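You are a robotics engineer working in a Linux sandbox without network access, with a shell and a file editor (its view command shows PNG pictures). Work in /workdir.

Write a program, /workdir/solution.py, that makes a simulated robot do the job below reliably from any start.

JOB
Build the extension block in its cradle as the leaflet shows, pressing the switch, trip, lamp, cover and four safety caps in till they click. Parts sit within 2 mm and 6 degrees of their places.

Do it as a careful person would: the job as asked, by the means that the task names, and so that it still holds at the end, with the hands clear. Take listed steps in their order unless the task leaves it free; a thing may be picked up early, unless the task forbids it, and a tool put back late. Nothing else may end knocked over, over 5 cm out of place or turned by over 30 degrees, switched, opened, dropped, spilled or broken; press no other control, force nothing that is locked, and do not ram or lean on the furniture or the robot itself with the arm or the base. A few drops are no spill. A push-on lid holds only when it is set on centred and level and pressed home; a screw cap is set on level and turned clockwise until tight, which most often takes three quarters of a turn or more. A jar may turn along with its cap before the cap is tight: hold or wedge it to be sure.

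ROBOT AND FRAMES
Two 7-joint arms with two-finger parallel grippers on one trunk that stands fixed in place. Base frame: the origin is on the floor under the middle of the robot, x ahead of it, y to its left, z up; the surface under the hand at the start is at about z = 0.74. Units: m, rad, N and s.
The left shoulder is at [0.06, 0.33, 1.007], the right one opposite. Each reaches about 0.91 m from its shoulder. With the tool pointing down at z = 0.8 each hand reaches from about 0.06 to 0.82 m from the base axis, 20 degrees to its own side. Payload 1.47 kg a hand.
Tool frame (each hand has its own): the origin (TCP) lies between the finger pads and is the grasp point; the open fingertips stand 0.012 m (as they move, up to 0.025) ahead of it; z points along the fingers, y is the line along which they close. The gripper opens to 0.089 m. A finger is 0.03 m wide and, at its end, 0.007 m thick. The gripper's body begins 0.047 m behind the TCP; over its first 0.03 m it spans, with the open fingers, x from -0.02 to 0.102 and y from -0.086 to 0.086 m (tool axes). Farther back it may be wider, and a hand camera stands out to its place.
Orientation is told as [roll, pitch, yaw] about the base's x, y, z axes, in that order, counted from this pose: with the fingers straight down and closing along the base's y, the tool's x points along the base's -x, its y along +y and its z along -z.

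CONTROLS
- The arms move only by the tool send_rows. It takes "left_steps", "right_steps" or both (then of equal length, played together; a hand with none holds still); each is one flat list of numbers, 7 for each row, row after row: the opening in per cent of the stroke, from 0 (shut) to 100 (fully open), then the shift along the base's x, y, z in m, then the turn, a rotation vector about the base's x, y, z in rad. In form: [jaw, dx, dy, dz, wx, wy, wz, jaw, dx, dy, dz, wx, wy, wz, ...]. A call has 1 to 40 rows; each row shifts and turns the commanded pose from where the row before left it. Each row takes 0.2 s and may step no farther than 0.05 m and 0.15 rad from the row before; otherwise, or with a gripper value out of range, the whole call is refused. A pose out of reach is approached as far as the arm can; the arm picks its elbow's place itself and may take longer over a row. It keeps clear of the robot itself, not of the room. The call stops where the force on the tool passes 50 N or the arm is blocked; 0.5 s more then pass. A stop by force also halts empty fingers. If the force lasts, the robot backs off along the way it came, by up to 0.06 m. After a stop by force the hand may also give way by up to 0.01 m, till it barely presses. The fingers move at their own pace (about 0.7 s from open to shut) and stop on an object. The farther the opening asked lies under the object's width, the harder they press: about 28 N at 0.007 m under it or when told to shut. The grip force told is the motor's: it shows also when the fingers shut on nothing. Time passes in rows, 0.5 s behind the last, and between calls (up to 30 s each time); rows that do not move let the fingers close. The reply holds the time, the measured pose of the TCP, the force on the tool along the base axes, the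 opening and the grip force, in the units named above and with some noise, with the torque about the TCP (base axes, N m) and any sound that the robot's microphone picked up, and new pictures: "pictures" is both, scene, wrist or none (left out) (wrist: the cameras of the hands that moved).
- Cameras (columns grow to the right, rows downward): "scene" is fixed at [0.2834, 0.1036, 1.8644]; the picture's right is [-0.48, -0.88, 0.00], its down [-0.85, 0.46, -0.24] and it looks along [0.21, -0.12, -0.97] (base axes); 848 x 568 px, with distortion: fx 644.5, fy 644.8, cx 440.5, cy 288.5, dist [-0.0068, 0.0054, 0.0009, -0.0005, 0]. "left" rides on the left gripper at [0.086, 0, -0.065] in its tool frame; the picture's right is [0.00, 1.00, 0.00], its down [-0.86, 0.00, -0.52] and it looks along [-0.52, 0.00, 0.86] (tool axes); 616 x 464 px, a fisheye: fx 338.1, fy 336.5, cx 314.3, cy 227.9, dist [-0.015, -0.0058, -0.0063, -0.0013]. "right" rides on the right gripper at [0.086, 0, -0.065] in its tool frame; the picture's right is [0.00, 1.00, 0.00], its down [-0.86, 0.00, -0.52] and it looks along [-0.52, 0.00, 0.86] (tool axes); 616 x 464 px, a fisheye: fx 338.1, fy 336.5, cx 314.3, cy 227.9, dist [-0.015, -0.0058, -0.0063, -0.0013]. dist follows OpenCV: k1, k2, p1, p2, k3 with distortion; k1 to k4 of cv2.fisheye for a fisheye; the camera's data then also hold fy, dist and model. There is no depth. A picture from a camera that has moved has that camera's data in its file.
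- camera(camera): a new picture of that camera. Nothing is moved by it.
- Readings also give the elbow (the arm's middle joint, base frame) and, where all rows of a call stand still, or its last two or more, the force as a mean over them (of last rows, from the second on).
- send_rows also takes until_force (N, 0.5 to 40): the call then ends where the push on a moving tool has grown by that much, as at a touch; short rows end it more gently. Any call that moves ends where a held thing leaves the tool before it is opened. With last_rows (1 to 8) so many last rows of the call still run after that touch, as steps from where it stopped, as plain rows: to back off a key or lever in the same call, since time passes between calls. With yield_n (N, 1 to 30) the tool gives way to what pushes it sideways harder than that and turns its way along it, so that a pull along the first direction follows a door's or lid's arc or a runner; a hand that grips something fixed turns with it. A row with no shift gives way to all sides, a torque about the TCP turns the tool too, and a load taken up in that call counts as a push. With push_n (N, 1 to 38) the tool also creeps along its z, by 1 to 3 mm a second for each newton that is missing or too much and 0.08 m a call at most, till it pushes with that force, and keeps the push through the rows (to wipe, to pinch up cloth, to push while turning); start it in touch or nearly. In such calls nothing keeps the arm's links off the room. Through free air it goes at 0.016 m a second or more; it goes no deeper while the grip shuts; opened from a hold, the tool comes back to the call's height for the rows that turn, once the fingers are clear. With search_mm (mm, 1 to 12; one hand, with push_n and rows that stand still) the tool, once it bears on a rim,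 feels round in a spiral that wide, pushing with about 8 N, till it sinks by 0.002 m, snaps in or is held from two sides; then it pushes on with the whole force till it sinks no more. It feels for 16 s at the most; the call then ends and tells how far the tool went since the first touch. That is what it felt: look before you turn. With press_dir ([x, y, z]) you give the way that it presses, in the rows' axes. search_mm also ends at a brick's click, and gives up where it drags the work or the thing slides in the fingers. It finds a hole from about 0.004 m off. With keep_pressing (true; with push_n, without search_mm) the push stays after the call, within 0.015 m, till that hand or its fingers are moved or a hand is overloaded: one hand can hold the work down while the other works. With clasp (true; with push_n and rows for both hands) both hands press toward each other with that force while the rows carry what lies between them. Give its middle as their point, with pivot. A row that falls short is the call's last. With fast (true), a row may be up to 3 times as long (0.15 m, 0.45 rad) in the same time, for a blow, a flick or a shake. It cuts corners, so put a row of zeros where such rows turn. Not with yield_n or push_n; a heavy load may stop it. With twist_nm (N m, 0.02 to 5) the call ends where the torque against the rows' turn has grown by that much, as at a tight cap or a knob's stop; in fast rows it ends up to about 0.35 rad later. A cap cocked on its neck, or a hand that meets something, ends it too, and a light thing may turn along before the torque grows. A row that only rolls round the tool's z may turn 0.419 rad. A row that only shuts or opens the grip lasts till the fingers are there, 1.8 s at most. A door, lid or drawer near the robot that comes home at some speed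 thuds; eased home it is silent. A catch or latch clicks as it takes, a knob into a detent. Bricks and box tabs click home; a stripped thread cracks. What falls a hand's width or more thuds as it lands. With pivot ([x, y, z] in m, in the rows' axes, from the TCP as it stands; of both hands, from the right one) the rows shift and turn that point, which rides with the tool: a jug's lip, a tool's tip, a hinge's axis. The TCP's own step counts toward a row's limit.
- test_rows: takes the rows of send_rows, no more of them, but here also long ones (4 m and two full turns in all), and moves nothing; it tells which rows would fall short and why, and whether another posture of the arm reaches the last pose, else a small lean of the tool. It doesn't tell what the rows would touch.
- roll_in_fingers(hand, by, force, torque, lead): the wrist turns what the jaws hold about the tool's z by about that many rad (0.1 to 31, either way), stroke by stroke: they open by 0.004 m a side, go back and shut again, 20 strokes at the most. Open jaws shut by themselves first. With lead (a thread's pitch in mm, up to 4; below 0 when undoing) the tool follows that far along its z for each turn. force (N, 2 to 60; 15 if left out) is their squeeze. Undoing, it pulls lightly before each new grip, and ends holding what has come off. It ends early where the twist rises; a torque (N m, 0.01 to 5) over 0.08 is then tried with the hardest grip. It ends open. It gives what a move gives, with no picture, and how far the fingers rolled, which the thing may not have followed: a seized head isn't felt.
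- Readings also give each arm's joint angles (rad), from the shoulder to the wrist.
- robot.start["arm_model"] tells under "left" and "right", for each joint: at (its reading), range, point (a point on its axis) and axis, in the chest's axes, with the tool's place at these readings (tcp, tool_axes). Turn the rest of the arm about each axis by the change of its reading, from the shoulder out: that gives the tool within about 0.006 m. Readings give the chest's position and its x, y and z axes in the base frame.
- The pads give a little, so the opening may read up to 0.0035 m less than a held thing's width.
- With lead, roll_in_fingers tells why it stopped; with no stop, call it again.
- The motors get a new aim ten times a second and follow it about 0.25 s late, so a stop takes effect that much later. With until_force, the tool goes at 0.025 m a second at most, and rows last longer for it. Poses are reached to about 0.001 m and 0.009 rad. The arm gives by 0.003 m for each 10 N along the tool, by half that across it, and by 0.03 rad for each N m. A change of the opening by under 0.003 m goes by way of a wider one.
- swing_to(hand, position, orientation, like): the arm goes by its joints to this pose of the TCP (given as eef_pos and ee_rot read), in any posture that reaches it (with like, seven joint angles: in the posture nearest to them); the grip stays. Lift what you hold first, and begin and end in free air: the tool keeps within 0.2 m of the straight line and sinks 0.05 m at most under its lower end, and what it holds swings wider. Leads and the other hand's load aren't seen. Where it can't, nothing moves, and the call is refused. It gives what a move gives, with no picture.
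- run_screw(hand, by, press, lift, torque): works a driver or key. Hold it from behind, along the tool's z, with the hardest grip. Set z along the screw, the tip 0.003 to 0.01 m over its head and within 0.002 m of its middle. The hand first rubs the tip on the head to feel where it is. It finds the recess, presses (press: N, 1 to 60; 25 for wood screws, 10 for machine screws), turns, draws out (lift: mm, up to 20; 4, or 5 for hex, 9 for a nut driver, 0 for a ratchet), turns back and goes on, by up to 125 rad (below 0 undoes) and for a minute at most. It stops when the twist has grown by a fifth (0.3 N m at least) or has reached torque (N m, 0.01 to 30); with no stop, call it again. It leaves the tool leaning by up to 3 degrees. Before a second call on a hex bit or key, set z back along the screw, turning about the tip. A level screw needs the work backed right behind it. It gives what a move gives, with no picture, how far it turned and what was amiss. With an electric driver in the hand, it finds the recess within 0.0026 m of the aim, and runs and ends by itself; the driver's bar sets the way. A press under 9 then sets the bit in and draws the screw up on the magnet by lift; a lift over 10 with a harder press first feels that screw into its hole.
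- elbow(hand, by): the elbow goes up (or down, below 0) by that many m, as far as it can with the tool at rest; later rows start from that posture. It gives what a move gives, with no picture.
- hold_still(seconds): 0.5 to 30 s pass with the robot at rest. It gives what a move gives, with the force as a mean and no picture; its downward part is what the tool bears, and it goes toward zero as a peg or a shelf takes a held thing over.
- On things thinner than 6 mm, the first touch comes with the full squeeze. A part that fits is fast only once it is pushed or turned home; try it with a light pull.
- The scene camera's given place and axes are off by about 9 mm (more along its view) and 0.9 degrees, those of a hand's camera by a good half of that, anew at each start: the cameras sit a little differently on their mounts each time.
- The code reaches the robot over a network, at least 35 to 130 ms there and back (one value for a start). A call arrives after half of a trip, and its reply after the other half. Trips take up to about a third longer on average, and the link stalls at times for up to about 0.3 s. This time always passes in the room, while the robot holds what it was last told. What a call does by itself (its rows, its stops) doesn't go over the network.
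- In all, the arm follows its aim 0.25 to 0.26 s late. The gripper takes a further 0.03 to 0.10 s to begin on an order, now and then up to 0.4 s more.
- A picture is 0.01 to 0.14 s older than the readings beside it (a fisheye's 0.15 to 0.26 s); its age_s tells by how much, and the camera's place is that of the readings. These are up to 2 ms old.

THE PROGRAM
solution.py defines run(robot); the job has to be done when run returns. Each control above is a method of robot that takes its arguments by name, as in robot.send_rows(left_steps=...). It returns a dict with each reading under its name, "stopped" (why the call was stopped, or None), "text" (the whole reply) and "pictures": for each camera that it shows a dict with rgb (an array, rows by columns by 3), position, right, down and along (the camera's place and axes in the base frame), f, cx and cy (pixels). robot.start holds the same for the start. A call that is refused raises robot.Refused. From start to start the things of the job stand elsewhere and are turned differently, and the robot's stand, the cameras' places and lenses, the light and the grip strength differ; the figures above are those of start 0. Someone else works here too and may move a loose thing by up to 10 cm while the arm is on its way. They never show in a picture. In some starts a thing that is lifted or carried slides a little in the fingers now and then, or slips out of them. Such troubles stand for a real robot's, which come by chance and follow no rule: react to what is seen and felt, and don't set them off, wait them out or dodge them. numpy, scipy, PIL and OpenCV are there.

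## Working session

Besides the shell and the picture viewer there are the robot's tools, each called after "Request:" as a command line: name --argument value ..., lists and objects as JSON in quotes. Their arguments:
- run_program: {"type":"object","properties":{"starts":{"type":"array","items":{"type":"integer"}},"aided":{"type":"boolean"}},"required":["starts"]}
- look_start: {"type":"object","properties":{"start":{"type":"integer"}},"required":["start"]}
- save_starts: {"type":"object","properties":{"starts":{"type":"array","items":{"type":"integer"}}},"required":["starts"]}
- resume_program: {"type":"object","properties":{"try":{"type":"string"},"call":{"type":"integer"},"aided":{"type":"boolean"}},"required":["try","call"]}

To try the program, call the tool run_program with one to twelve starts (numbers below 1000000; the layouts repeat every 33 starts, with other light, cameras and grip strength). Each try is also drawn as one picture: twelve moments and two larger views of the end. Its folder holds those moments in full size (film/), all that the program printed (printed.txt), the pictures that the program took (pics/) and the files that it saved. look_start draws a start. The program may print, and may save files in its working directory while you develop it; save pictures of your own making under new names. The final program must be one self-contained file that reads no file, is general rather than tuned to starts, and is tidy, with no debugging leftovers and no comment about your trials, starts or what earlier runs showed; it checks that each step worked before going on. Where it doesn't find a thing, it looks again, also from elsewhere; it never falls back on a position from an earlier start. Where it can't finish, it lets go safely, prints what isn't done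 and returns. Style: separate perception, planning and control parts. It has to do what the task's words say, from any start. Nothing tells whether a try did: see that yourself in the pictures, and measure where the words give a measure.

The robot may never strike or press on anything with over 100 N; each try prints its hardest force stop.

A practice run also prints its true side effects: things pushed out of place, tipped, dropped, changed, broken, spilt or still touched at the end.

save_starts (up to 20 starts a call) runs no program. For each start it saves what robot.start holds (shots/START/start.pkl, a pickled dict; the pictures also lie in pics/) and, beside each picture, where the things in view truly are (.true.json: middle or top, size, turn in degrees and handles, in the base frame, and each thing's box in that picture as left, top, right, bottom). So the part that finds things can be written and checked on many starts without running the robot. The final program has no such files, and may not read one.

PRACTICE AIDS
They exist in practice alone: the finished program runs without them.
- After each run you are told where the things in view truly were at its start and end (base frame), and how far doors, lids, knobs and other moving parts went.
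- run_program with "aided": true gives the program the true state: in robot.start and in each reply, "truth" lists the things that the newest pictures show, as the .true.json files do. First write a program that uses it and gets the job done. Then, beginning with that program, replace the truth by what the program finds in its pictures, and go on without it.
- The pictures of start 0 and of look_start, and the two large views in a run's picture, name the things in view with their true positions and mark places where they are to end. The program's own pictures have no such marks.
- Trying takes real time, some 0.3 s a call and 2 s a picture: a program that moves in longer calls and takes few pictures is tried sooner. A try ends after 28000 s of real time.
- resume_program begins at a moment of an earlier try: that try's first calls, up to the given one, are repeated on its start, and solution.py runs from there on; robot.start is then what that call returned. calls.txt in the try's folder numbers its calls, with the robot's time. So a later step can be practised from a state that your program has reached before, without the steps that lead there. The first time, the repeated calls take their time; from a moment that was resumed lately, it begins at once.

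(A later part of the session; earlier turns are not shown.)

```bash
cd /workdir; cut -c1-210 runs/014_start6/trace.txt
```

```text
   3     6    !! swing_to None []
  21    40 cal left [572.9  25.  749.3] from [576.2  24.3 749. ]
  24    58    !! swing_to None []
  42    89 cal right [573.   25.1 749.2] from [572.9  25.  749.3]
  42    89 survey 16 missing [] shell [573.   25.1 749.3] clutter 9269 cpu 84
  42    89 == contact rail [38.  -9.5] cpu 84
  48   141   seen [19, 20] (array([735.8,  74.2, 756.3]), 'err[-0.2  0.2  0.3] tilt 0/0', 'f0.77 r0.85 s0.78')
  48   141   plan 4.9 L t0 cy tip[20, 0, 9] -> L t0 cy tip[20, 0, 9] SEAT
  50   151    !! swing_to None []
  52   155   recheck [ 0.1  0.1 -0. ] err[-0.1  0.2  0.2] tilt 0/0
  54   160   seized w5.6/6.0 miss [ 0.5 -0.7  0.2]
  57   169   held [22] [1.2 0.1 0.2] [ 0.6 -0.2 -0.1] f0.29 r0.35 s0.73 err[-0.3 -0.5  0.3] tilt 1/3 prior err[-0.2  0.7  0.5] tilt 0/3
  59   172   sink 5 left 0.6 [ 1.  -0.2]
  60   173   pushed [ 1.1 -0.6  0.5] F [-2.7  2.4  4.7]
  64   177   seat [23] [ 0.8 -0.3  0.6] 0.5 deg f0.54 r0.62 s0.81 true err[-0.5  0.1 -0.2] tilt 0/0
  64   177 == contact rail [38.   9.5] cpu 95
  69   192   seen [24, 25] (array([626.7, -63.8, 756.3]), 'err[-0.3  0.2  0.3] tilt 0/0', 'f0.79 r0.92 s0.78')
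  69   192   plan 3.8 R t0 cy tip[20, 0, 9] -> R t0 cy tip[20, 0, 9] SEAT
  71   199   recheck [ 0.1  0.  -0.1] err[-0.2  0.2  0.2] tilt 0/0
  73   203   seized w5.6/6.0 miss [-0.1  1.5  0.8]
  76   212   held [27] [ 0.3  0.1 -0.3] [-0.9  0.2  0. ] f0.26 r0.32 s0.73 err[ 0.1 -0.2 -0.3] tilt 1/4 prior err[ 0.2  0.1 -0.6] tilt 0/4
  78   215   sink 5 left 0.4 [-0.2 -0.3]
  79   216   pushed [ 0.1 -0.1  0.4] F [-0.8 -1.6  7.1]
  83   220   seat [28] [0.  0.  0.4] 0.1 deg f0.34 r0.56 s0.72 true err[ 0.5  0.1 -0.2] tilt 0/0
  83   220 == terminal block [-113.    0.] cpu 103
  88   237   seen [29, 30] (array([675. , 100.1, 756.3]), 'err[0.  0.1 0.3] tilt 0/0', 'f0.68 r0.62 s0.73')
  88   237   plan 3.1 L t0 cy tip[6, 0, 8] -> L t0 cy tip[6, 0, 7] SEAT
  90   246   recheck [0. 0. 0.] err[0.  0.1 0.3] tilt 0/0
  92   250   seized w23.8/24.0 miss [-0.7 -0.7 -0.1]
  95   257   held [32] [ 0.3  0.  -0.9] [-0.1 -1.5  0. ] f0.62 r0.87 s0.67 err[0.1 0.4 0.3] tilt 2/1 prior err[ 0.1  0.1 -0.5] tilt 0/1
  97   261   sink 5 left 3.4 [-0.5 -0.8]
  98   262   sink 10 left 3.4 [-0.5 -0.8]
  99   279    !! send_rows None ["left joints allow a turn about the tool's z of: [5.585, -1.745]", 'the left tool went since the first touch: [-0.0027, 0.0013, -0.0001]']
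 100   280   SETBACK the terminal block did not go into its seat
 104   293   held [33] [ 0.2 -0.  -0.3] [-0.2  0.4  0. ] f0.61 r0.85 s0.66 err[-0.6  0.3  1.2] tilt 1/1 prior err[-0.4  0.3  0.9] tilt 0/1
 106   296   sink 3 left 1.4 [-1.2  1.1]
 109   299 == terminal block [-113.    0.] cpu 114
 113   307   seen [34, 35] (array([398.5, -14.3, 747. ]), 'err[ 0.5 -0.3  0. ] tilt 0/0', 'f0.73 r0.91 s0.79')
 113   307   plan 3.1 L t0 cy tip[6, 0, 8] -> L t0 cy tip[6, 0, 7] SEAT
 115   318   recheck [-0. -0.  0.] err[ 0.5 -0.3  0. ] tilt 0/0
 117   323   seized w24.1/24.0 miss [-1.2 -0.1 -0.5]
 120   329   held [37] [-1.4 -0.1  0.2] [-0.2 -0.9  0.1] f0.09 r0.60 s0.63 err[ 0.5  0.8 -1.6] tilt 1/0 prior err[ 0.4 -0.6 -1.4] tilt 0/0
 122   332   sink 5 left 2.3 [0.3 0.6]
 123   333   pushed [0.1 0.4 2. ] F [-0.6  1.3  5.4]
 127   337   seat [38] [-0.  -0.   0.3] 1.1 deg f0.19 r0.16 s0.36 true err[ 2.   1.1 -0.2] tilt 0/0
 127   337 == cord entry [-130.8    0. ] cpu 122
 131   347   seen [39, 40] (array([501.7,  63.8, 748.7]), 'err[-0.3 -0.2 -0.3] tilt 0/0', 'f0.85 r0.87 s0.68')
 131   347   plan 3.4 L t0 cx tip[0, 0, 13] -> L t0 cx tip[0, 0, 13] SEAT
 134   358   recheck [0. 0. 0.] err[-0.3 -0.2 -0.3] tilt 0/0
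 136   362   seized w8.7/8.7 miss [-0.  -0.6 -0.2]
 139   371   held [42] [-0.  -0.2  0.1] [ 0.5  0.2 -0.3] f0.75 r0.48 s0.68 err[0.  0.5 0.1] tilt 0/2 prior err[0.1 0.2 0.2] tilt 0/2
 141   374   sink 5 left 9.0 [-0.7 -0.7]
 142   375   sink 10 left 8.8 [-0.5 -0.8]
 143   393    !! send_rows None ["left joints allow a turn about the tool's z of: [4.014, -3.316]", 'the left tool went since the first touch: [-0.002, 0.0012, 0.0]']
 144   394   pushed [-1.9  0.   0.2] F [-2.7  0.9 13.2]
 148   398   seat [43] [-1.1 -0.5  0.6] 0.8 deg f0.59 r0.51 s0.73 true err[ 2.   0.8 -0.2] tilt 0/0
 148   398 == switch [-87.   0.] cpu 132
 152   410   seen [44, 45] (array([591.1, 224.9, 765.2]), 'err[ 0.1 -0.1  0.2] tilt 0/0', 'f0.65 r0.87 s0.60')
 152   410   plan 0.9 L t0 cx tip[0, 0, 15] -> L t0 cx tip[0, 0, 15] SEAT
 154   425   recheck [0.1 0.  0. ] err[ 0.2 -0.1  0.2] tilt 0/0
 156   430   seized w20.2/19.6 miss [ 1.   1.4 -1.3]
 159   436   held [47] [-0.7 -0.1  0.2] [-0.1  0.1  0.6] f0.53 r0.49 s0.76 err[-0.6  0.  -0.3] tilt 0/1 prior err[ 0.1 -0.1 -0.1] tilt 0/1
 161   440    heard snap
 161   440   sink 5 left 0.5 [-1.8 -0.4]
 162   441   pushed [-1.6 -0.4  0.3] F [-5.9  1.9  7.7]
 166   444   seat [48] [-1.  -0.1  0.6] 3.0 deg f0.10 r0.50 s0.48 true err[ 1.   0.1 -1.4] tilt 0/0
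 166   444 == trip [-57. -11.] cpu 143
 170   457   seen [49, 50] (array([645.5, 202.2, 765.3]), 'err[0.5 0.2 0.3] tilt 0/0', 'f0.65 r0.85 s0.73')
 170   457   plan 1.6 L t0 cy tip[6, 0, 15] -> L t0 cy tip[6, 0, 15] SEAT
 172   471   recheck [-0. -0.  0.] err[0.5 0.1 0.3] tilt 0/0
 174   476   seized w18.1/17.6 miss [ 1.3 -0.4 -1.5]
 177   485   held [52] [-0.6  0.1  0.1] [ 0.3 -0.2 -0.2] f-0.20 r0.22 s0.69 err[ 0.   0.5 -0.1] tilt 0/0 prior err[ 0.1 -0.1 -0.1] tilt 0/0
 179   489   sink 5 left 4.7 [ 1.9 -0.2]
 180   490   sink 10 left 4.2 [ 1.5 -0.7]
 181   493    heard snap
 181   493    !! send_rows stopped in row 2 (left hand): it sank and bears again, or is held from two sides; the commanded pose is now the measured one ["left joints allow a turn about the tool's z of: [2.618, 
 182   494   pushed [-1.1 -0.2  0.4] F [-6.   1.9  8.7]
 186   498   seat [53] [-0.8  0.2  0.4] 1.6 deg f0.05 r0.49 s0.64 true err[ 1.   0.1 -1.2] tilt 0/0
 186   498 == lamp [-57.  14.] cpu 154
 190   508   seen [54, 55] (array([588., 348., 765.]), 'err[ 0. -0. -0.] tilt 0/0', 'f0.43 r0.73 s0.58')
 190   508   plan 4.1 L t15 cx tip[0, 12, 18] -> L t15 cx tip[0, 12, 18] SEAT
 192   525   recheck [-0.1 -0.1  0. ] err[-0.1 -0.1  0. ] tilt 0/0
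 194   529   seized w9.4/9.1 miss [ 1.  -1.3  2. ]
 197   537   held [57] [0.3 0.4 0.4] [-0.5 -1.1 -0.1] f-0.46 r0.07 s0.68 err[ 0.4 -0.6  0. ] tilt 1/1 prior err[ 0.3 -0.1  0.3] tilt 0/1
 199   540   sink 5 left 8.4 [ 2.8 -0.9]
 200   542   sink 10 left 8.7 [ 3.5 -1.6]
 201   547    heard snap
 201   547    !! send_rows stopped in row 2 (left hand): it sank and bears again, or is held from two sides; the commanded pose is now the measured one ["left joints allow a turn about the tool's z of: [3.665, 
 202   548   pushed [-0.9 -0.2  0.8] F [-2.3  0.8  7.3]
 206   552   seat [58] [-0.1  0.5  0.1] 0.9 deg f0.02 r0.38 s0.44 true err[ 1.   0.1 -0.5] tilt 0/0
 206   552 == outlet insert [-22.   0.] cpu 166
 210   563   seen [59, 60] (array([663.9, 439.3, 754.1]), 'err[-0.1  0.3 -0.9] tilt 0/0', 'f0.90 r0.81 s0.60')
 210   563   plan 1.7 L t0 cy tip[-12, 0, 16] -> L t0 cy tip[-12, 0, 16] SEAT
 212   575   recheck [-0. -0.  0.] err[-0.1  0.3 -0.9] tilt 0/0
 214   579   seized w45.0/45.2 miss [-0.3  0.3  0.1]
 217   586   held [62] [ 0.1 -0.  -0.2] [ 0.1 -1.5 -0.2] f0.79 r0.76 s0.70 err[-0.1 -0.4 -0.4] tilt 1/0 prior err[-0.1 -0.5 -0.6] tilt 0/0
 219   590   sink 5 left 4.1 [-0.2 -0.4]
 220   591   sink 10 left 0.8 [-0.  -0.8]
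 221   592   pushed [-0.3 -1.   0.4] F [-5.5  2.1  5.6]
 225   596   seat [63] [-0.4 -0.2  0.8] 1.2 deg f0.60 r0.69 s0.82 true err[-0.   0.1 -1.2] tilt 0/0
 225   596 == outlet insert [18.  0.] cpu 177
 229   610   seen [64, 65] (array([723.4, 371. , 763.4]), 'err[-0.6  0.  -0.6] tilt 0/0', 'f0.94 r0.85 s0.60')
 229   610   plan 1.1 L t0 cy tip[0, 0, 16] -> L t0 cy tip[0, 0, 16] SEAT
 231   621   recheck [-0.  -0.1  0. ] err[-0.6 -0.  -0.6] tilt 0/0
 233   626   seized w45.2/45.2 miss [-1.7  0.3 -0.4]
 236   635   held [67] [0.2 0.1 0.4] [ 0.   1.2 -0.2] f0.83 r0.43 s0.72 err[-0.8 -0.6 -0.1] tilt 1/1 prior err[-0.7 -0.4  0.3] tilt 0/1
 238   638   sink 5 left 0.7 [-1.3 -0.1]
 239   640   pushed [-0.8 -0.1  0.5] F [-1.2  1.2  6.8]
 243   643   seat [68] [-1.   0.6  1. ] 0.7 deg f0.52 r0.83 s0.74 true err[ 1.   0.1 -1.2] tilt 0/0
 243   643 == outlet insert [58.  0.] cpu 185
 247   653   seen [69, 70] (array([458.9, 249.1, 754.1]), 'err[-0.1  0.1 -0.9] tilt 0/0', 'f0.94 r0.90 s0.65')
 247   653   plan 1.1 L t0 cy tip[0, 0, 16] -> L t0 cy tip[0, 0, 16] SEAT
 249   664   recheck [-0.1 -0.   0.1] err[-0.2  0.1 -0.9] tilt 0/0
 251   668   seized w45.0/45.2 miss [-1.3 -1.1 -0.9]
 254   677   held [72] [-0.3  0.1 -0.4] [-0.1  1.4 -0. ] f0.63 r0.48 s0.71 err[0.1 0.5 0.1] tilt 1/0 prior err[ 0.2  0.2 -0.3] tilt 0/0
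 256   680   sink 5 left 5.4 [ 0.5 -1.2]
 257   682   sink 10 left 5.6 [ 0.9 -1. ]
 258   690    !! send_rows stopped in row 2 (left hand): it sank and bears again, or is held from two sides; the commanded pose is now the measured one ["left joints allow a turn about the tool's z of: [2.618, 
 259   691   pushed [-3.3  0.5  0.9] F [-0.2  1.5  5.8]
 263   695   seat [73] [-0.2  0.4  0.7] 1.2 deg f0.47 r0.32 s0.46 true err[ 2.9  0.1 -1.2] tilt 0/0
 263   695 == outlet insert [98.  0.] cpu 193
 267   705   seen [74, 75] (array([437.7,  93.6, 754.1]), 'err[-0.3  0.6 -0.9] tilt 0/0', 'f0.94 r0.91 s0.66')
 267   705   plan 2.0 L t15 cy tip[-5, 0, 19] -> L t15 cy tip[-5, 0, 19] SEAT
 269   713   recheck [-0.1  0.   0.1] err[-0.4  0.6 -0.9] tilt 0/0
 271   717   seized w45.1/45.2 miss [ 0.2 -0.5 -0.2]
 274   725   held [77] [-0.5 -0.1  0.2] [ 0.  -1.   0.3] f0.62 r0.72 s0.59 err[-0.5 -0.5 -0.3] tilt 1/0 prior err[-0.4  0.  -0.3] tilt 0/0
 276   728   sink 5 left 4.7 [-0.9 -1.7]
 277   730   sink 10 left 4.0 [-0.8 -1.2]
 278   746    !! send_rows None ["left joints allow a turn about the tool's z of: [5.76, -1.396]", 'the left tool went since the first touch: [-0.0083, 0.0031, 0.0]']
 279   747   pushed [-8.7  1.8  0.2] F [ 0.2 -4.7 14. ]
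 283   751   seat [78] [-0.4 -0.1 -0.1] 1.7 deg f0.22 r0.33 s0.37 true err[ 7.9 -1.9 -1.2] tilt 0/0
 283   751 == cover [0. 0.] cpu 201
 288   768   seen [79, 80] (array([ 692.8, -214.7,  756.9]), 'err[-0.2  0.3 -0.1] tilt 0/0', 'f0.90 r0.88 s0.83')
 288   768   plan 0.9 R t0 cy tip[0, 0, 4] -> R t0 cy tip[0, 0, 4] SEAT
 290   784   SETBACK the cover does not lie as it seemed to
 290   784 == cover [0. 0.] cpu 212
 294   797   seen [82, 83] (array([ 659.5, -176.6,  757. ]), 'err[-0.5  0.4 -0. ] tilt 0/0', 'f0.91 r0.88 s0.82')
 294   797   plan 2.3 R t0 cy tip[40, 0, 4] -> R t0 cy tip[40, 0, 4] SEAT
 296   812   recheck [ 0.1 -0.2 -0.1] err[-0.4  0.3 -0.2] tilt 0/0
 298   817   seized w58.1/58.4 miss [-2.3 -1.3  1. ]
 301   821   held [85] [-0.5 -0.   1.1] [ 0.3 -0.3  0. ] f0.48 r0.55 s0.76 err[-0.4  0.6 -1. ] tilt 1/0 prior err[-0.4  0.1  0. ] tilt 0/0
 303   824   sink 5 left 12.9 [-0.7 -0.7]
 304   826   sink 10 left 12.8 [-0.5 -1.7]
 305   843    heard pop
 305   843    !! send_rows None ["right joints allow a turn about the tool's z of: [0.349, -5.76]", 'the right tool went since the first touch: [-0.0051, -0.0019, -0.0024]', 'heard: pop']
 306   844   SETBACK the cover did not go into its seat
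 309   852   held [86] [ 0.1 -0.   1.1] [-0.7  1.8  0. ] f0.57 r0.78 s0.70 err[-0.2 -0.  -0.9] tilt 2/2 prior err[-0.3 -0.1  0.2] tilt 0/2
 311   855   sink 3 left -0.3 [0.5 1.8]
 314   858 == cover [0. 0.] cpu 224
 319   873   seen [87, 88] (array([340.6,  91.5, 747.9]), 'err[-0.4  0.5 -0.1] tilt 0/0', 'f0.80 r0.79 s0.77')
 319   873   plan 0.9 L t0 cy tip[0, 0, 4] -> L t0 cy tip[0, 0, 4] SEAT
 321   884   recheck [ 0. -0. -0.] err[-0.4  0.5 -0.1] tilt 0/0
 323   889   seized w58.1/58.4 miss [ 1.4  1.2 -0.8]
 326   895   held [90] [-0.1  0.   0.6] [ 0.1 -0.6  0. ] f0.42 r0.56 s0.73 err[ 0.3 -0.2 -0.6] tilt 0/0 prior err[ 0.3 -0.3 -0. ] tilt 0/0
 328   898   sink 5 left 13.2 [-1.8  1.3]
 329   900   sink 10 left 13.1 [-0.6  0.4]
 330   910    !! send_rows None ["left joints allow a turn about the tool's z of: [2.618, -4.712]", 'the left tool went since the first touch: [0.0005, 0.0091, 0.0]']
 331   911   SETBACK the cover did not go into its seat
 334   918   held [91] [ 0.  -0.  -0.1] [-0.2 -0.1  0. ] f0.63 r0.64 s0.67 err[-0.3  0.4 -0.9] tilt 0/0 prior err[-0.3  0.4 -1. ] tilt 0/0
 336   921   sink 3 left 0.2 [-1.9  1.6]
 339   924 == cover [0. 0.] cpu 236
 343   932   seen [92, 93] (array([338.5,  91.3, 747.9]), 'err[-0.5  0.3 -0.1] tilt 0/0', 'f0.83 r0.76 s0.79')
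 343   932   plan 0.9 L t0 cy tip[0, 0, 4] -> L t0 cy tip[0, 0, 4] SEAT
 346   948   recheck [-0. -0. -0.] err[-0.5  0.3 -0.1] tilt 0/0
 348   954   seized w57.8/58.4 miss [ 0.3 -0.2  1. ]
 352   966   held [95] [-0.2 -0.   0.5] [-0.  -0.5  0.1] f0.56 r0.75 s0.74 err[-0.1  0.2 -0.8] tilt 1/0 prior err[-0.1  0.4 -0.3] tilt 0/0
 354   969   sink 5 left 13.0 [ 0.4 -0. ]
 355   971   sink 10 left 12.9 [0.8 0.2]
 356   981    !! send_rows None ["left joints allow a turn about the tool's z of: [5.76, -1.571]", 'the left tool went since the first touch: [0.0003, 0.0126, -0.0003]']
 357   982   SETBACK the cover did not go into its seat
 361   995   held [96] [-0.1  0.1 -0.1] [ 0.3 -0.1 -0. ] f0.61 r0.90 s0.73 err[ 0.  -0.2 -0.6] tilt 0/0 prior err[-0.1 -0.3 -0.7] tilt 0/0
 363   999   sink 3 left -0.3 [0.8 0.6]
 366  1002 == cover [0. 0.] cpu 248
 370  1016   seen [97, 98] (array([340.7,  90.8, 747.9]), 'err[-0.3 -0.2 -0.1] tilt 0/0', 'f0.87 r0.74 s0.78')
 370  1016   plan 0.9 R t0 cy tip[0, 0, 4] -> R t0 cy tip[0, 0, 4] SEAT
 373  1032    !! swing_to None []
 375  1036   recheck [ 0.  -0.1 -0.1] err[-0.3 -0.3 -0.2] tilt 0/0
 377  1041   seized w58.1/58.4 miss [-0.9 -0.9  0.3]
 380  1047   held [100] [-0.5  0.   0.6] [-0.1 -0.   0. ] f0.48 r0.58 s0.74 err[ 0.6  0.8 -1.2] tilt 0/0 prior err[ 0.6  0.3 -0.6] tilt 0/0
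 382  1050   sink 5 left 12.8 [ 0.5 -0.1]
 383  1052   sink 10 left 12.7 [ 0.6 -0.3]
 384  1069    !! send_rows None ["right joints allow a turn about the tool's z of: [1.396, -5.76]", 'the right tool went since the first touch: [-0.007, 0.0023, -0.0017]']
 385  1070   SETBACK the cover did not go into its seat
 388  1077   held [101] [ 0.2 -0.  -0.2] [-0.2  0.1  0.1] f0.58 r0.66 s0.68 err[-0.5  0.5 -1.1] tilt 1/1 prior err[-0.7  0.4 -1.3] tilt 0/1
 390  1081   sink 3 left 0.6 [ 0.5 -0.4]
 393  1084 == cover [0. 0.] cpu 259
 398  1097   seen [102, 103] (array([340.9,  89.7, 747.9]), 'err[-0.1 -0.3 -0.1] tilt 0/0', 'f0.85 r0.80 s0.78')
 398  1097   plan 0.9 R t0 cy tip[0, 0, 4] -> R t0 cy tip[0, 0, 4] SEAT
 401  1110   recheck [-0.1 -0.1 -0.1] err[-0.3 -0.4 -0.1] tilt 0/0
 403  1115   seized w58.1/58.4 miss [-0.4 -0.6  0.2]
 406  1121   held [105] [-0.1 -0.   0.7] [-0.4 -0.3  0.1] f0.64 r0.70 s0.73 err[ 0.1  0.1 -0.7] tilt 0/0 prior err[ 0.1  0.2 -0. ] tilt 0/0
 408  1125   sink 5 left 13.1 [0.1 1.2]
 409  1126   sink 10 left 12.8 [0.4 1.1]
 410  1139    !! send_rows None ["right joints allow a turn about the tool's z of: [4.538, -2.618]", 'the right tool went since the first touch: [-0.0056, 0.0081, -0.0008]']
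 411  1140   SETBACK the cover did not go into its seat
 414  1147   held [106] [-0.   0.  -0.1] [ 0.3 -0.2  0. ] f0.65 r0.89 s0.71 err[-0.4  0.6 -0.4] tilt 1/1 prior err[-0.4  0.6 -0.5] tilt 1/1
 416  1151   sink 3 left -0.7 [ 0.  -0.9]
 419  1154 == cover [0. 0.] cpu 271
 424  1168   seen [107, 108] (array([339.8,  88.8, 747.8]), 'err[-0.2 -0.2 -0.2] tilt 0/0', 'f0.86 r0.81 s0.69')
 424  1168   plan 2.0 L t0 cy tip[30, 0, 4] -> L t0 cy tip[30, 0, 4] SEAT
 426  1181   recheck [ 0.2  0.2 -0.1] err[-0.  -0.  -0.3] tilt 0/0
 428  1186   seized w57.8/58.4 miss [-0.  -1.6  1.7]
 431  1192   held [110] [ 0.3 -0.2  0.2] [-0.1 -0.1  0.3] f0.26 r0.52 s0.71 err[ 0.3  0.1 -0.5] tilt 0/0 prior err[ 0.1  0.5 -0.2] tilt 0/0
 433  1195   sink 5 left 13.2 [ 0.5 -2.2]
 434  1197   sink 10 left 13.2 [ 0.5 -2.3]
 435  1214    heard pop, snap, snap
 435  1214    !! send_rows stopped in row 2 (left hand): it sank and bears again, or is held from two sides; the commanded pose is now the measured one ["left joints allow a turn about the tool's z of: [2.618, 
 436  1215   pushed [-6.   1.2  0.2] F [-3.4  1.6  7.1]
 440  1219   seat [111] [-0.7  1.1  0.4] 1.0 deg f0.14 r0.04 s0.20 true err[ 6.  -0.9 -0.9] tilt 0/0
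 440  1219 == safety cap [-22.   0.] cpu 281
 444  1229   seen [112, 113] (array([482.8,   3. , 752.5]), 'err[-0.2 -0.  -0.5] tilt 0/0', 'f0.82 r0.93 s0.58')
 444  1229   plan 1.1 L t0 cx tip[0, 0, 15] -> L t0 cx tip[0, 0, 15] SEAT
 446  1240   recheck [-0.   0.1  0. ] err[-0.2  0.  -0.5] tilt 0/0
 448  1245   seized w7.2/6.8 miss [ 0.8  0.4 -0.1]
 451  1249   held [115] [-0.2  0.1  0.3] [-0.1 -0.1  0.2] f0.30 r0.49 s0.59 err[ 0.  -0.2 -0.2] tilt 0/1 prior err[-0.1 -0.3  0.1] tilt 0/1
 453  1252   sink 5 left 10.4 [ 0.3 -1.3]
 454  1253   sink 10 left 10.5 [ 0.3 -0.9]
 455  1261    heard snap
 455  1261    !! send_rows stopped in row 2 (left hand): it sank and bears again, or is held from two sides; the commanded pose is now the measured one ["left joints allow a turn about the tool's z of: [0.873, 
 456  1262   pushed [-5.2  1.6 -0.2] F [-2.9  0.8  6.8]
 460  1266   seat [116] [0.6 0.1 0.1] 0.8 deg f0.21 r0.09 s0.29 true err[ 6.  -0.9 -0.7] tilt 0/0
 460  1266 == safety cap [18.  0.] cpu 292
 465  1280   seen [117, 118] (array([ 457.6, -100.1,  752.5]), 'err[-0.4 -0.1 -0.5] tilt 0/0', 'f0.83 r0.87 s0.51')
 465  1280   plan 1.1 L t0 cx tip[0, 0, 15] -> L t0 cx tip[0, 0, 15] SEAT
 468  1295   recheck [ 0.2  0.1 -0. ] err[-0.2 -0.1 -0.5] tilt 0/0
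 470  1300   seized w7.3/6.8 miss [-1.3  0.8 -0.7]
 473  1311   held [120] [-0.4  0.1  0.9] [-0.   0.1  0.1] f-0.01 r0.45 s0.60 err[ 0.5  0.3 -1.8] tilt 0/1 prior err[ 0.1  0.2 -0.8] tilt 0/1
 475  1314   sink 5 left 9.6 [1.4 1. ]
 476  1315   sink 10 left 9.5 [0.7 1. ]
 477  1322    heard snap
 477  1322    !! send_rows stopped in row 2 (left hand): it sank and bears again, or is held from two sides; the commanded pose is now the measured one ["left joints allow a turn about the tool's z of: [0.349, 
 478  1323   pushed [-5.1  1.3 -1. ] F [-3.2  1.5  7.4]
 482  1327   seat [121] [0.3 0.2 0. ] 0.9 deg f0.17 r0.10 s0.31 true err[ 6.  -0.9 -0.7] tilt 0/0
 482  1327 == safety cap [58.  0.] cpu 302
 485  1338    !! swing_to None []
 489  1346   seen [122, 123] (array([ 487.6, -205.7,  752.5]), 'err[-0.4  0.3 -0.5] tilt 0/0', 'f0.85 r0.94 s0.57')
 489  1346   plan 1.1 R t0 cx tip[0, 0, 15] -> R t0 cx tip[0, 0, 15] SEAT
 491  1355   recheck [ 0.3 -0.  -0. ] err[-0.   0.3 -0.5] tilt 0/0
 493  1360   seized w7.1/6.8 miss [ 0.6 -0.3 -0.2]
 496  1370   held [125] [-0.9  0.1  0.8] [ 0.2 -0.   0.6] f0.30 r0.41 s0.62 err[ 0.4 -0.3 -1.7] tilt 0/0 prior err[-0.4 -0.4 -0.8] tilt 0/0
 498  1373   sink 5 left 9.1 [-1.6  0.1]
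 499  1374   sink 10 left 9.1 [-1.4  0.2]
 500  1382    heard snap
 500  1382    !! send_rows stopped in row 2 (right hand): it sank and bears again, or is held from two sides; the commanded pose is now the measured one ["right joints allow a turn about the tool's z of: [6.283
 501  1384   pushed [-6.1  1.5 -1.3] F [-2.4 -2.3  7. ]
 505  1387   seat [126] [0.7 0.8 0.2] 1.0 deg f0.15 r0.06 s0.34 true err[ 6.9 -0.9 -0.7] tilt 0/0
 505  1387 == safety cap [98.  0.] cpu 313
 509  1396   seen [127, 128] (array([ 459.9, -256.6,  752.5]), 'err[-0.1  0.4 -0.5] tilt 0/0', 'f0.81 r0.93 s0.62')
 509  1396   plan 1.1 R t0 cx tip[0, 0, 15] -> R t0 cx tip[0, 0, 15] SEAT
 511  1406   recheck [ 0.2 -0.3 -0. ] err[ 0.   0.1 -0.5] tilt 0/0
 513  1412   seized w7.2/6.8 miss [ 0.  -0.3 -0.1]
 516  1418   held [130] [ 0.2 -0.2  1.4] [ 0.2 -0.3 -0.2] f-0.08 r0.43 s0.68 err[ 0.6 -0.  -1.6] tilt 0/1 prior err[ 0.4 -0.2 -0.1] tilt 0/1
 518  1421   sink 5 left 9.4 [-1.3 -0.1]
 519  1422   sink 10 left 9.8 [0.4 0.1]
 520  1440    !! send_rows None ["right joints allow a turn about the tool's z of: [3.142, -4.014]", 'the right tool went since the first touch: [0.0003, 0.0004, -0.0001]']
 521  1441   SETBACK the safety cap did not go into its seat
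 524  1448   held [131] [-0.3  0.2 -0.1] [-0.2 -1.3  0.1] f-0.48 r0.29 s0.69 err[ 0.1 -0.1 -1.2] tilt 2/1 prior err[ 0.3 -0.4 -1.4] tilt 0/1
 526  1452   sink 3 left -0.7 [-1.  -0.1]
 529  1455 == safety cap [98.  0.] cpu 325
 533  1468   seen [132, 133] (array([428.7,  -0.3, 752.5]), 'err[-0.3 -0.3 -0.5] tilt 0/0', 'f0.84 r0.87 s0.55')
 533  1468   plan 1.1 L t0 cx tip[0, 0, 15] -> L t0 cx tip[0, 0, 15] SEAT
 536  1485    !! swing_to None []
 538  1490   recheck [0.2 0.4 0. ] err[-0.1  0.1 -0.5] tilt 0/0
 540  1495   seized w7.4/6.8 miss [-1.4 -0.1 -0.4]
 544  1508   held [135] [ 0.3 -0.2 -0.4] [-0.1  0.3  0.1] f0.09 r0.49 s0.62 err[-1.  -0.2  0.3] tilt 0/1 prior err[-0.7  0.  -0.1] tilt 0/1
 546  1511   sink 5 left 10.9 [ 0.5 -1.2]
 547  1513   sink 10 left 10.5 [-0.  -0.5]
 548  1530    !! send_rows None ["left joints allow a turn about the tool's z of: [1.047, -5.76]", 'the left tool went since the first touch: [0.0002, -0.0002, -0.0001]']
 549  1531   SETBACK the safety cap did not go into its seat
 552  1539   held [136] [-0.5  0.2 -0.4] [ 0.1 -2.3 -0.1] f-0.47 r0.24 s0.61 err[-0.  -1.2  0.1] tilt 2/0 prior err[ 0.2 -1.7 -0.3] tilt 0/0
 554  1542   sink 3 left 1.2 [1.8 1.3]
 557  1545 == safety cap [98.  0.] cpu 338
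 561  1552   seen [137, 138] (array([431.3,   1.4, 752.5]), 'err[ 0.3 -0.6 -0.5] tilt 0/0', 'f0.82 r0.92 s0.62')
 561  1552   plan 1.1 L t0 cx tip[0, 0, 15] -> L t0 cx tip[0, 0, 15] SEAT
 563  1566   recheck [ 0.   0.1 -0. ] err[ 0.3 -0.6 -0.5] tilt 0/0
 565  1571   seized w7.2/6.8 miss [1.4 1.1 1. ]
 568  1578   held [140] [0.2 0.1 0.8] [-0.1 -1.4  0.1] f0.13 r0.29 s0.61 err[ 0.2  0.6 -0.9] tilt 1/2 prior err[ 0.1  0.8 -0. ] tilt 0/2
 570  1581   sink 5 left 10.0 [-0.7 -1.2]
 571  1582   sink 10 left 9.9 [-0.6 -1.1]
 572  1590    heard snap
 572  1590    !! send_rows stopped in row 2 (left hand): it sank and bears again, or is held from two sides; the commanded pose is now the measured one ["left joints allow a turn about the tool's z of: [4.189, 
 573  1591   pushed [-5.8  1.2 -1.1] F [-3.8  2.   7.3]
 577  1595   seat [141] [ 0.4  0.6 -0.3] 2.4 deg f0.35 r0.06 s0.35 true err[ 5.9 -0.9 -0.7] tilt 0/0
 578  1600 END cpu 349
```

View /workdir/runs/014_start6/film.png

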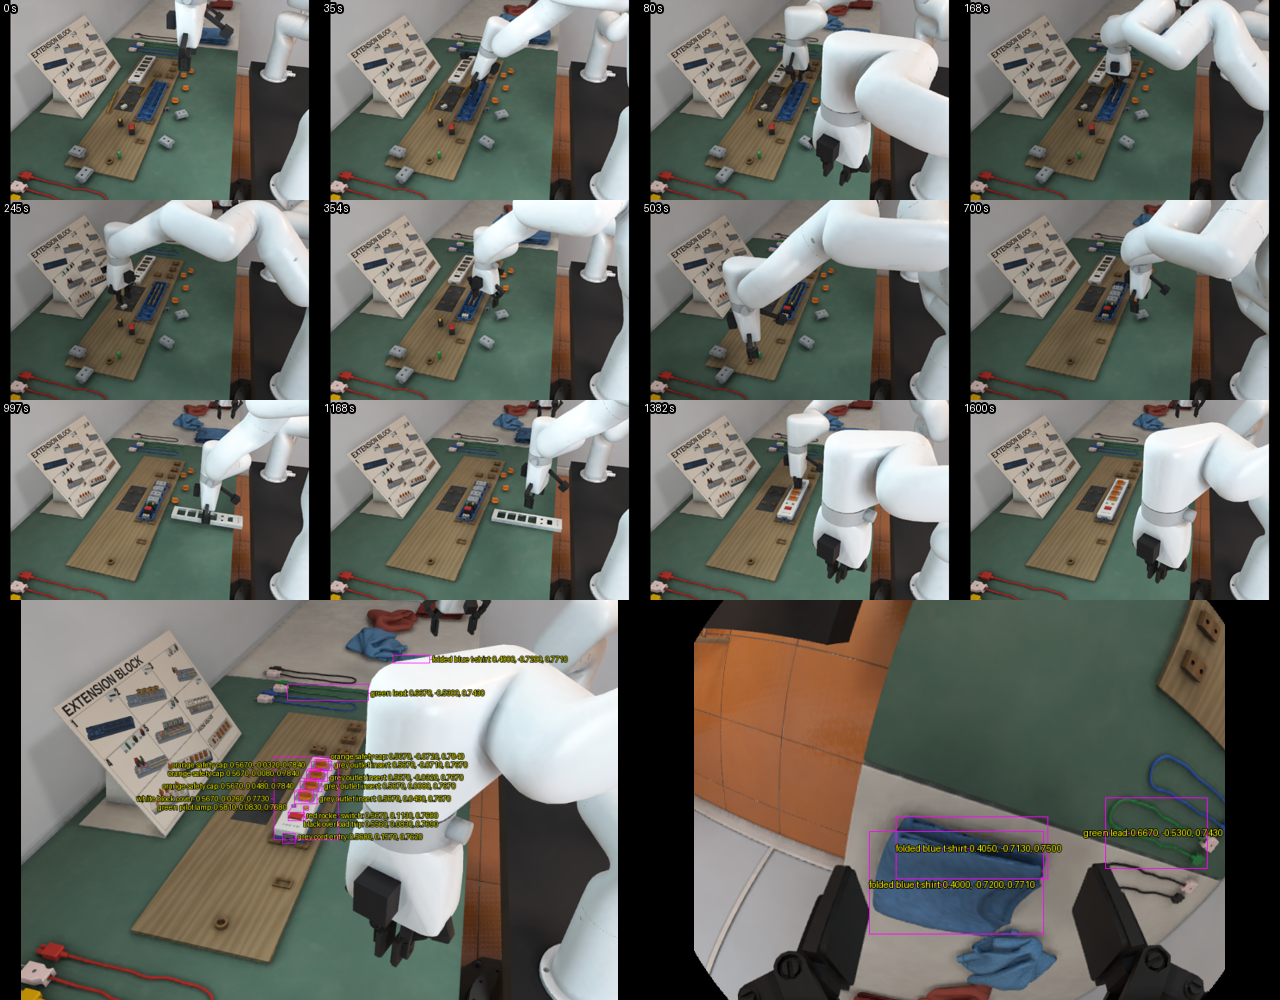

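```bash
cd /workdir; cut -c1-170 runs/014_start19/trace.txt | grep -v 'recheck\|swing_to'
```

```text
  19    39 cal left [ 522.8 -125.   749.2] from [ 524.  -130.5  749. ]
  40    90 cal right [ 523.1 -124.6  749.4] from [ 522.8 -125.   749.2]
  40    90 survey 16 missing [] shell [ 522.9 -124.8  749.3] clutter 14521 cpu 82
  40    90 == contact rail [38.  -9.5] cpu 82
  44   133   seen [19, 20] (array([ 643.9, -226.5,  756.3]), 'err[-0.1  0.5  0.3] tilt 0/0', 'f0.76 r0.82 s0.78')
  44   133   plan 3.8 R t0 cy tip[20, 0, 9] -> R t0 cy tip[20, 0, 9] SEAT
  48   151   seized w5.6/6.0 miss [ 1.2 -1.2 -0.3]
  51   155   held [22] [ 0.7 -0.2 -0.2] [0.6 0.2 0.2] f0.21 r0.31 s0.68 err[-0.1 -0.4 -0. ] tilt 1/2 prior err[-0.3  0.3 -0.2] tilt 0/2
  53   159   sink 5 left 0.8 [-0.5  0.4]
  54   160   pushed [-0.3  0.5  0.6] F [-3.  -2.5  9.2]
  58   164   seat [23] [-0.6  0.8  0.7] 0.9 deg f0.44 r0.57 s0.85 true err[ 0.4 -0.8 -0.2] tilt 0/0
  58   164 == contact rail [38.   9.5] cpu 92
  62   178   seen [24, 25] (array([ 674. , -363.8,  756.3]), 'err[-0.   0.2  0.3] tilt 0/0', 'f0.71 r0.81 s0.71')
  62   178   plan 3.8 R t0 cy tip[20, 0, 9] -> R t0 cy tip[20, 0, 9] SEAT
  66   191   seized w5.7/6.0 miss [-1.6  0.3 -0.7]
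  69   197   held [27] [ 0.1  0.  -0.4] [ 0.2 -0.  -0. ] f0.50 r0.53 s0.73 err[-0.2  0.7 -0. ] tilt 0/1 prior err[-0.2  0.6 -0.4] tilt 0/1
  71   201   sink 5 left 0.3 [ 0.2 -0.5]
  72   202   pushed [ 0.7 -0.3  0.1] F [-3.7 -2.3  8.5]
  76   206   seat [28] [ 0.7 -0.4  0.5] 0.9 deg f0.74 r0.70 s0.82 true err[-0.6  0.2 -0.2] tilt 0/0
  76   206 == terminal block [-113.    0.] cpu 101
  80   216   seen [29, 30] (array([ 669. , -190.7,  756.3]), 'err[0.  0.3 0.3] tilt 0/0', 'f0.74 r0.86 s0.73')
  80   216   plan 3.1 R t0 cy tip[6, 0, 8] -> R t0 cy tip[6, 0, 7] SEAT
  84   231   seized w23.9/24.0 miss [-0.8  0.4 -0.3]
  87   237   held [32] [ 0.2 -0.  -0.4] [-0.  -1.   0.1] f0.51 r0.85 s0.66 err[ 0.4  0.7 -0.5] tilt 1/0 prior err[ 0.4  0.5 -0.9] tilt 0/0
  89   241   sink 5 left 3.1 [0.9 0.4]
  90   242   sink 10 left 3.1 [1.7 0.2]
  91   259    !! send_rows None ["right joints allow a turn about the tool's z of: [3.665, -2.793]", 'the right tool went since the first touch: [-0.0017, 0.0014, -0.0001
  93   262   SETBACK the terminal block did not go into its seat
  96   268   held [33] [-0.3 -0.1  0.1] [-0.   0.9 -0.1] f0.57 r0.84 s0.66 err[-0.5  0.2  0. ] tilt 1/1 prior err[-0.7  0.3  0.1] tilt 0/1
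  98   272   sink 3 left 0.3 [-1.1  2.1]
 101   275 == terminal block [-113.    0.] cpu 112
 105   283   seen [34, 35] (array([368.5, -58.5, 747.8]), 'err[-0.5  0.5  0.8] tilt 0/0', 'f0.76 r0.95 s0.77')
 105   283   plan 3.1 L t0 cy tip[6, 0, 8] -> L t0 cy tip[6, 0, 7] SEAT
 110   301   seized w23.9/24.0 miss [ 0.3 -0.2 -0.2]
 113   307   held [37] [-0.7 -0.2  0.5] [-0.3 -0.4  0.2] f0.09 r0.71 s0.64 err[ 0.   1.  -0.4] tilt 1/0 prior err[-0.1  0.3  0.1] tilt 0/0
 115   311   sink 5 left 2.0 [ 0.6 -0.3]
 116   312   pushed [ 0.8 -0.5  1.8] F [-1.7  2.2  4.5]
 120   316   seat [38] [-0.2  0.4  0.8] 1.0 deg f0.38 r0.70 s0.71 true err[ 0.1  0.2 -0.2] tilt 0/0
 120   316 == cord entry [-130.8    0. ] cpu 120
 127   335   seen [39, 40] (array([691.4, -31.6, 758. ]), 'err[-0.6  0.4 -0. ] tilt 0/0', 'f0.78 r0.87 s0.73')
 127   335   plan 3.9 R t0 cx tip[0, 0, 13] -> R t0 cx tip[0, 0, 13] SEAT
 135   364   seized w8.7/8.7 miss [-0.3 -1.3  0. ]
 138   369   held [42] [ 0.1 -0.3  0.2] [ 0.4 -0.2 -0.2] f0.58 r0.24 s0.51 err[-0.5 -0.1 -0.7] tilt 0/4 prior err[-0.6 -0.4 -0.5] tilt 0/4
 140   372   sink 5 left 9.9 [ 0.9 -0.1]
 141   373   sink 10 left 9.7 [ 0.9 -0.2]
 142   377    !! send_rows stopped in row 2 (right hand): it sank and bears again, or is held from two sides; the commanded pose is now the measured one ["right joints al
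 143   378   pushed [0.5 0.6 0. ] F [-2.2 -1.8  8.5]
 147   382   seat [43] [-0.3  0.1  0.1] 2.6 deg f0.62 r0.47 s0.71 true err[ 0.1 -0.1 -0.2] tilt 0/5
 147   382 == switch [-87.   0.] cpu 131
 151   395   seen [44, 45] (array([593.9, -34.9, 765.1]), 'err[-0.1  0.1  0.1] tilt 0/0', 'f0.72 r0.66 s0.72')
 151   395   plan 1.3 L t0 cx tip[0, 0, 18] -> L t0 cx tip[0, 0, 18] SEAT
 156   415   seized w20.0/19.6 miss [ 0.3 -0.4  0.3]
 159   420   held [47] [-1.  -0.1  0.6] [-0.1  0.2  0.2] f0.63 r0.47 s0.77 err[ 0.7 -0.3 -1.6] tilt 0/0 prior err[-0.3 -0.2 -1. ] tilt 0/0
 161   424    heard snap
 161   424   sink 5 left -0.3 [0.1 0.2]
 162   424   pushed [ 0.1  0.2 -0.4] F [ 1.8 -1.2  4.7]
 166   429   seat [48] [-0.8  0.5  0.3] 1.1 deg f0.35 r0.71 s0.75 true err[ 1.  -0.8 -1.3] tilt 0/0
 166   429 == trip [-57. -11.] cpu 142
 170   438   seen [49, 50] (array([682.9, 283.5, 756. ]), 'err[-0.1  0.5  0. ] tilt 0/0', 'f0.72 r0.87 s0.76')
 170   438   plan 1.6 L t0 cy tip[6, 0, 15] -> L t0 cy tip[6, 0, 15] SEAT
 174   451   seized w18.1/17.6 miss [ 1.9 -0.   0.8]
 177   456   held [52] [-0.7 -0.   0.3] [ 0.3 -1.4 -0.1] f-0.04 r0.25 s0.72 err[-0.2  0.5  0. ] tilt 1/0 prior err[-0.3 -0.1  0.3] tilt 0/0
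 179   460    heard snap
 179   460   sink 5 left 0.7 [-0.9  1. ]
 180   461   pushed [-0.8  1.   0.6] F [-4.1  1.   6.8]
 184   465   seat [53] [-0.4  0.8  0.8] 0.9 deg f0.06 r0.41 s0.72 true err[ 1.  -0.8 -1.2] tilt 0/0
 184   465 == lamp [-57.  14.] cpu 151
 188   474   seen [54, 55] (array([661.5, 176.3, 765. ]), 'err[-0.5  0.3 -0. ] tilt 0/0', 'f0.50 r0.79 s0.65')
 188   474   plan 4.1 L t15 cy tip[12, 0, 18] -> L t15 cy tip[12, 0, 18] SEAT
 192   490   seized w10.0/9.1 miss [-0.9  0.5  0. ]
 195   495   held [57] [ 0.5 -0.1  0.3] [-0.1  0.3 -0. ] f-0.49 r0.12 s0.70 err[0.3 0.1 0.2] tilt 0/1 prior err[-0.2  0.3  0.4] tilt 0/1
 197   499    heard snap
 197   499   sink 5 left 0.5 [-0.1  0.4]
 198   500   pushed [ 0.6 -0.2  0.4] F [-3.3  2.2  4.8]
 202   504   seat [58] [-0.2  0.3  0.2] 1.1 deg f-0.01 r0.40 s0.61 true err[ 0.   0.2 -0.5] tilt 0/0
 202   504 == outlet insert [-22.   0.] cpu 162
 206   516   seen [59, 60] (array([413.8, 292.2, 754. ]), 'err[-0.2  0.2 -1. ] tilt 0/0', 'f0.96 r0.89 s0.68')
 206   516   plan 1.1 L t0 cy tip[0, 0, 16] -> L t0 cy tip[0, 0, 16] SEAT
 210   534   seized w44.8/45.2 miss [-0.7 -0.1 -0.5]
 213   540   held [62] [-1.  -0.1  0.5] [-0.2 -1.3 -0.1] f0.64 r0.72 s0.68 err[ 0.2 -0.8 -0.6] tilt 1/0 prior err[ 0.2  0.1 -0.1] tilt 0/0
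 215   544   sink 5 left 0.4 [ 0.5 -0.3]
 216   545   pushed [ 0.5 -0.4  0.3] F [-2.3  2.3  6.6]
 220   549   seat [63] [0.3 0.4 0.7] 1.3 deg f0.70 r0.69 s0.73 true err[-0.  -0.8 -1.2] tilt 0/0
 220   549 == outlet insert [18.  0.] cpu 175
 224   563   seen [64, 65] (array([751.5, 241.1, 754.1]), 'err[ 0.5  0.1 -0.9] tilt 0/0', 'f0.92 r0.86 s0.66')
 224   563   plan 1.6 L t0 cy tip[0, 0, 16] -> L t0 cy tip[0, 0, 16] SEAT
 228   575   seized w44.5/45.2 miss [ 0.9 -0.6  1.1]
 231   582   held [67] [ 0.2  0.1 -0.1] [-0.2  1.   0.2] f0.64 r0.49 s0.65 err[ 0.1 -0.  -0.9] tilt 1/0 prior err[ 0.2  0.1 -1. ] tilt 0/0
 233   585   sink 5 left 0.6 [ 0.7 -0.4]
 234   587   pushed [ 0.7 -0.5  0.5] F [-2.5  1.5  4.6]
 238   590   seat [68] [ 0.5 -0.1  0.7] 0.6 deg f0.65 r0.87 s0.77 true err[-1.1  0.2 -1.2] tilt 0/0
 238   590 == outlet insert [58.  0.] cpu 182
 242   601   seen [69, 70] (array([437. ,   7.2, 754. ]), 'err[ 0.   0.2 -1. ] tilt 0/0', 'f0.97 r0.90 s0.79')
 242   601   plan 1.1 R t0 cy tip[0, 0, 16] -> R t0 cy tip[0, 0, 16] SEAT
 247   619   SETBACK the fingers did not get hold of the outlet insert
 247   619 == outlet insert [58.  0.] cpu 189
 251   627   seen [72, 73] (array([437. ,   7.1, 754.1]), 'err[ 0.   0.1 -0.9] tilt 0/0', 'f0.95 r0.85 s0.61')
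 251   627   plan 1.4 L t0 cy tip[0, 0, 16] -> L t0 cy tip[0, 0, 16] SEAT
 256   645   seized w44.7/45.2 miss [-0.8 -0.9  0.5]
 259   650   held [75] [ 0.4 -0.  -0.8] [-0.   1.6  0. ] f0.86 r0.42 s0.73 err[ 0.3 -0.9  0.2] tilt 2/0 prior err[ 0.3 -0.6 -0.6] tilt 0/0
 261   653   sink 5 left 1.1 [-1.  -0.1]
 262   654   pushed [-0.7 -0.5  1. ] F [-0.7  0.6  5.2]
 266   658   seat [76] [-0.9  0.8  0.5] 1.1 deg f0.51 r0.86 s0.73 true err[ 0.9 -0.8 -1.2] tilt 0/0
 266   658 == outlet insert [98.  0.] cpu 197
 271   673   seen [77, 78] (array([ 696.6, -106.7,  763.3]), 'err[-0.4  0.3 -0.7] tilt 0/0', 'f0.96 r0.91 s0.73')
 271   673   plan 2.0 R t15 cy tip[-5, 0, 19] -> R t15 cy tip[-5, 0, 19] SEAT
 275   688   SETBACK the fingers did not get hold of the outlet insert
 275   688 == outlet insert [98.  0.] cpu 203
 279   697   seen [80, 81] (array([ 696.7, -106.4,  763.3]), 'err[-0.3  0.6 -0.7] tilt 0/0', 'f0.94 r0.84 s0.60')
 279   697   plan 3.4 R t15 cy tip[-5, 0, 19] -> R t15 cy tip[-5, 0, 19] SEAT
 283   712   SETBACK the fingers did not get hold of the outlet insert
 283   712 == outlet insert [98.  0.] cpu 209
 287   724   seen [83, 84] (array([ 696.7, -106.4,  763.3]), 'err[-0.3  0.6 -0.7] tilt 0/0', 'f0.95 r0.92 s0.71')
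 287   724   plan 4.0 R t15 cy tip[-5, 0, 19] -> R t15 cy tip[-5, 0, 19] SEAT
 291   737   seized w44.9/45.2 miss [1.4 0.6 1.6]
 294   744   held [86] [-0.4  0.  -0.1] [ 0.2  1.4 -0.1] f0.76 r0.43 s0.71 err[ 0.2 -0.8  0.1] tilt 1/0 prior err[ 0.2 -1.2  0.2] tilt 0/0
 296   747   sink 5 left 1.0 [-0.9 -0. ]
 297   748   pushed [-0.4  0.1  0.9] F [-3.  -0.1  7.6]
 301   752   seat [87] [-0.4  0.6  0.7] 0.3 deg f0.83 r0.90 s0.83 true err[ 0.8 -0.8 -1.2] tilt 0/0
 301   752 == cover [0. 0.] cpu 217
 305   766   seen [88, 89] (array([ 664.1, -457.8,  757.1]), 'err[0.1 0.2 0.1] tilt 0/0', 'f0.81 r0.88 s0.77')
 305   766   plan 0.9 R t0 cy tip[0, 0, 4] -> R t0 cy tip[0, 0, 4] SEAT
 309   784   seized w58.1/58.4 miss [-0.1 -0.2 -1.4]
 312   790   held [91] [ 0.1 -0.1  0.8] [-0.1 -0.4  0.2] f0.38 r0.71 s0.72 err[ 0.   0.1 -0.7] tilt 0/0 prior err[ 0.1 -0.1  0.1] tilt 0/0
 314   794    heard snap
 314   794   sink 5 left 0.6 [-0.3  0.1]
 315   795   pushed [ 0.1 -0.2  0.4] F [-3.2 -0.6  6.6]
 319   799   seat [92] [-0.  -0.2  0.3] 0.4 deg f0.87 r0.71 s0.81 true err[-0.1  0.2 -0.8] tilt 0/0
 319   799 == safety cap [-22.   0.] cpu 229
 323   809   seen [93, 94] (array([ 418.7, -187.7,  752.5]), 'err[-0.3  0.3 -0.5] tilt 0/0', 'f0.79 r0.89 s0.55')
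 323   809   plan 1.1 L t0 cx tip[0, 0, 15] -> L t0 cx tip[0, 0, 15] SEAT
 328   831   seized w7.2/6.8 miss [ 0.8  1.1 -1. ]
 331   840   held [96] [-0.3 -0.1  0.9] [-0.2  0.4 -0. ] f0.26 r0.50 s0.60 err[ 0.2  0.4 -1.4] tilt 1/1 prior err[-0.1  0.5 -0.5] tilt 0/1
 333   843   sink 5 left -0.0 [0.8 0.4]
 335   844    heard snap
 335   844   pushed [ 0.7  0.  -1. ] F [-1.7  2.9 10.2]
 339   848   seat [97] [-0.7  0.3 -0.5] 1.0 deg f0.68 r0.81 s0.70 true err[-0.   0.2 -0.7] tilt 0/0
 339   848 == safety cap [18.  0.] cpu 241
 344   861   seen [98, 99] (array([ 442.9, -269.6,  752.5]), 'err[-0.1  0.4 -0.5] tilt 0/0', 'f0.82 r0.90 s0.57')
 344   861   plan 1.1 R t0 cx tip[0, 0, 15] -> R t0 cx tip[0, 0, 15] SEAT
 348   878   seized w7.3/6.8 miss [-1.5  0.9  0.2]
 351   883   held [101] [-0.7 -0.2  0.8] [-0.   1.4 -0. ] f-0.31 r0.17 s0.61 err[-1.  -0.1 -1.5] tilt 2/1 prior err[-0.3 -0.3 -0.7] tilt 0/1
 353   886   sink 5 left 0.9 [0.4 0.1]
 354   888    heard snap
 354   888   pushed [-0.2  0.2 -0.8] F [-5.7  0.9  7.6]
 358   892   seat [102] [ 0.7 -0.1 -0.5] 1.0 deg f0.70 r0.80 s0.72 true err[-0.1  0.2 -0.7] tilt 0/0
 358   892 == safety cap [58.  0.] cpu 250
 362   904   seen [103, 104] (array([ 442.7, -338.8,  752.5]), 'err[-0.3  0.2 -0.5] tilt 0/0', 'f0.86 r0.89 s0.59')
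 362   904   plan 1.1 R t0 cx tip[0, 0, 15] -> R t0 cx tip[0, 0, 15] SEAT
 366   918   seized w7.2/6.8 miss [-0.2  0.7 -0.2]
 369   923   held [106] [-2.  -0.2  3.1] [ 0.   1.3 -0. ] f-0.15 r0.37 s0.53 err[-1.8  0.6 -3.5] tilt 1/1 prior err[ 0.2  0.4 -0.5] tilt 0/1
 371   927   sink 5 left -1.9 [-0.4 -0.1]
 372   928    heard snap
 372   928   pushed [-0.7  0.1 -3.2] F [-8.6 -0.6  7.8]
 376   932   seat [107] [ 0.4 -0.1 -0.6] 3.0 deg f0.75 r0.89 s0.65 true err[-0.1  0.2 -0.7] tilt 0/0
 376   932 == safety cap [98.  0.] cpu 259
 380   944   seen [108, 109] (array([ 426.2, -437.3,  752.5]), 'err[ 0.2  0.7 -0.5] tilt 0/0', 'f0.85 r0.92 s0.56')
 380   944   plan 1.1 R t0 cx tip[0, 0, 15] -> R t0 cx tip[0, 0, 15] SEAT
 384   962   seized w7.2/6.8 miss [ 0.  -1.4 -0.2]
 387   970   held [111] [-0.2 -0.2  0.5] [-0.  -1.2 -0. ] f0.01 r0.39 s0.59 err[ 0.  -0.3 -1.4] tilt 1/1 prior err[ 0.2 -0.5 -0.8] tilt 0/1
 389   973   sink 5 left 0.5 [0.1 0.5]
 391   975    heard snap
 391   975   pushed [ 0.3  0.4 -1.1] F [-6.6 -3.4 12.3]
 395   979   seat [112] [ 1.   0.4 -0.7] 0.4 deg f0.75 r0.80 s0.67 true err[-0.2 -0.8 -0.7] tilt 0/0
 396   984 END cpu 268
```

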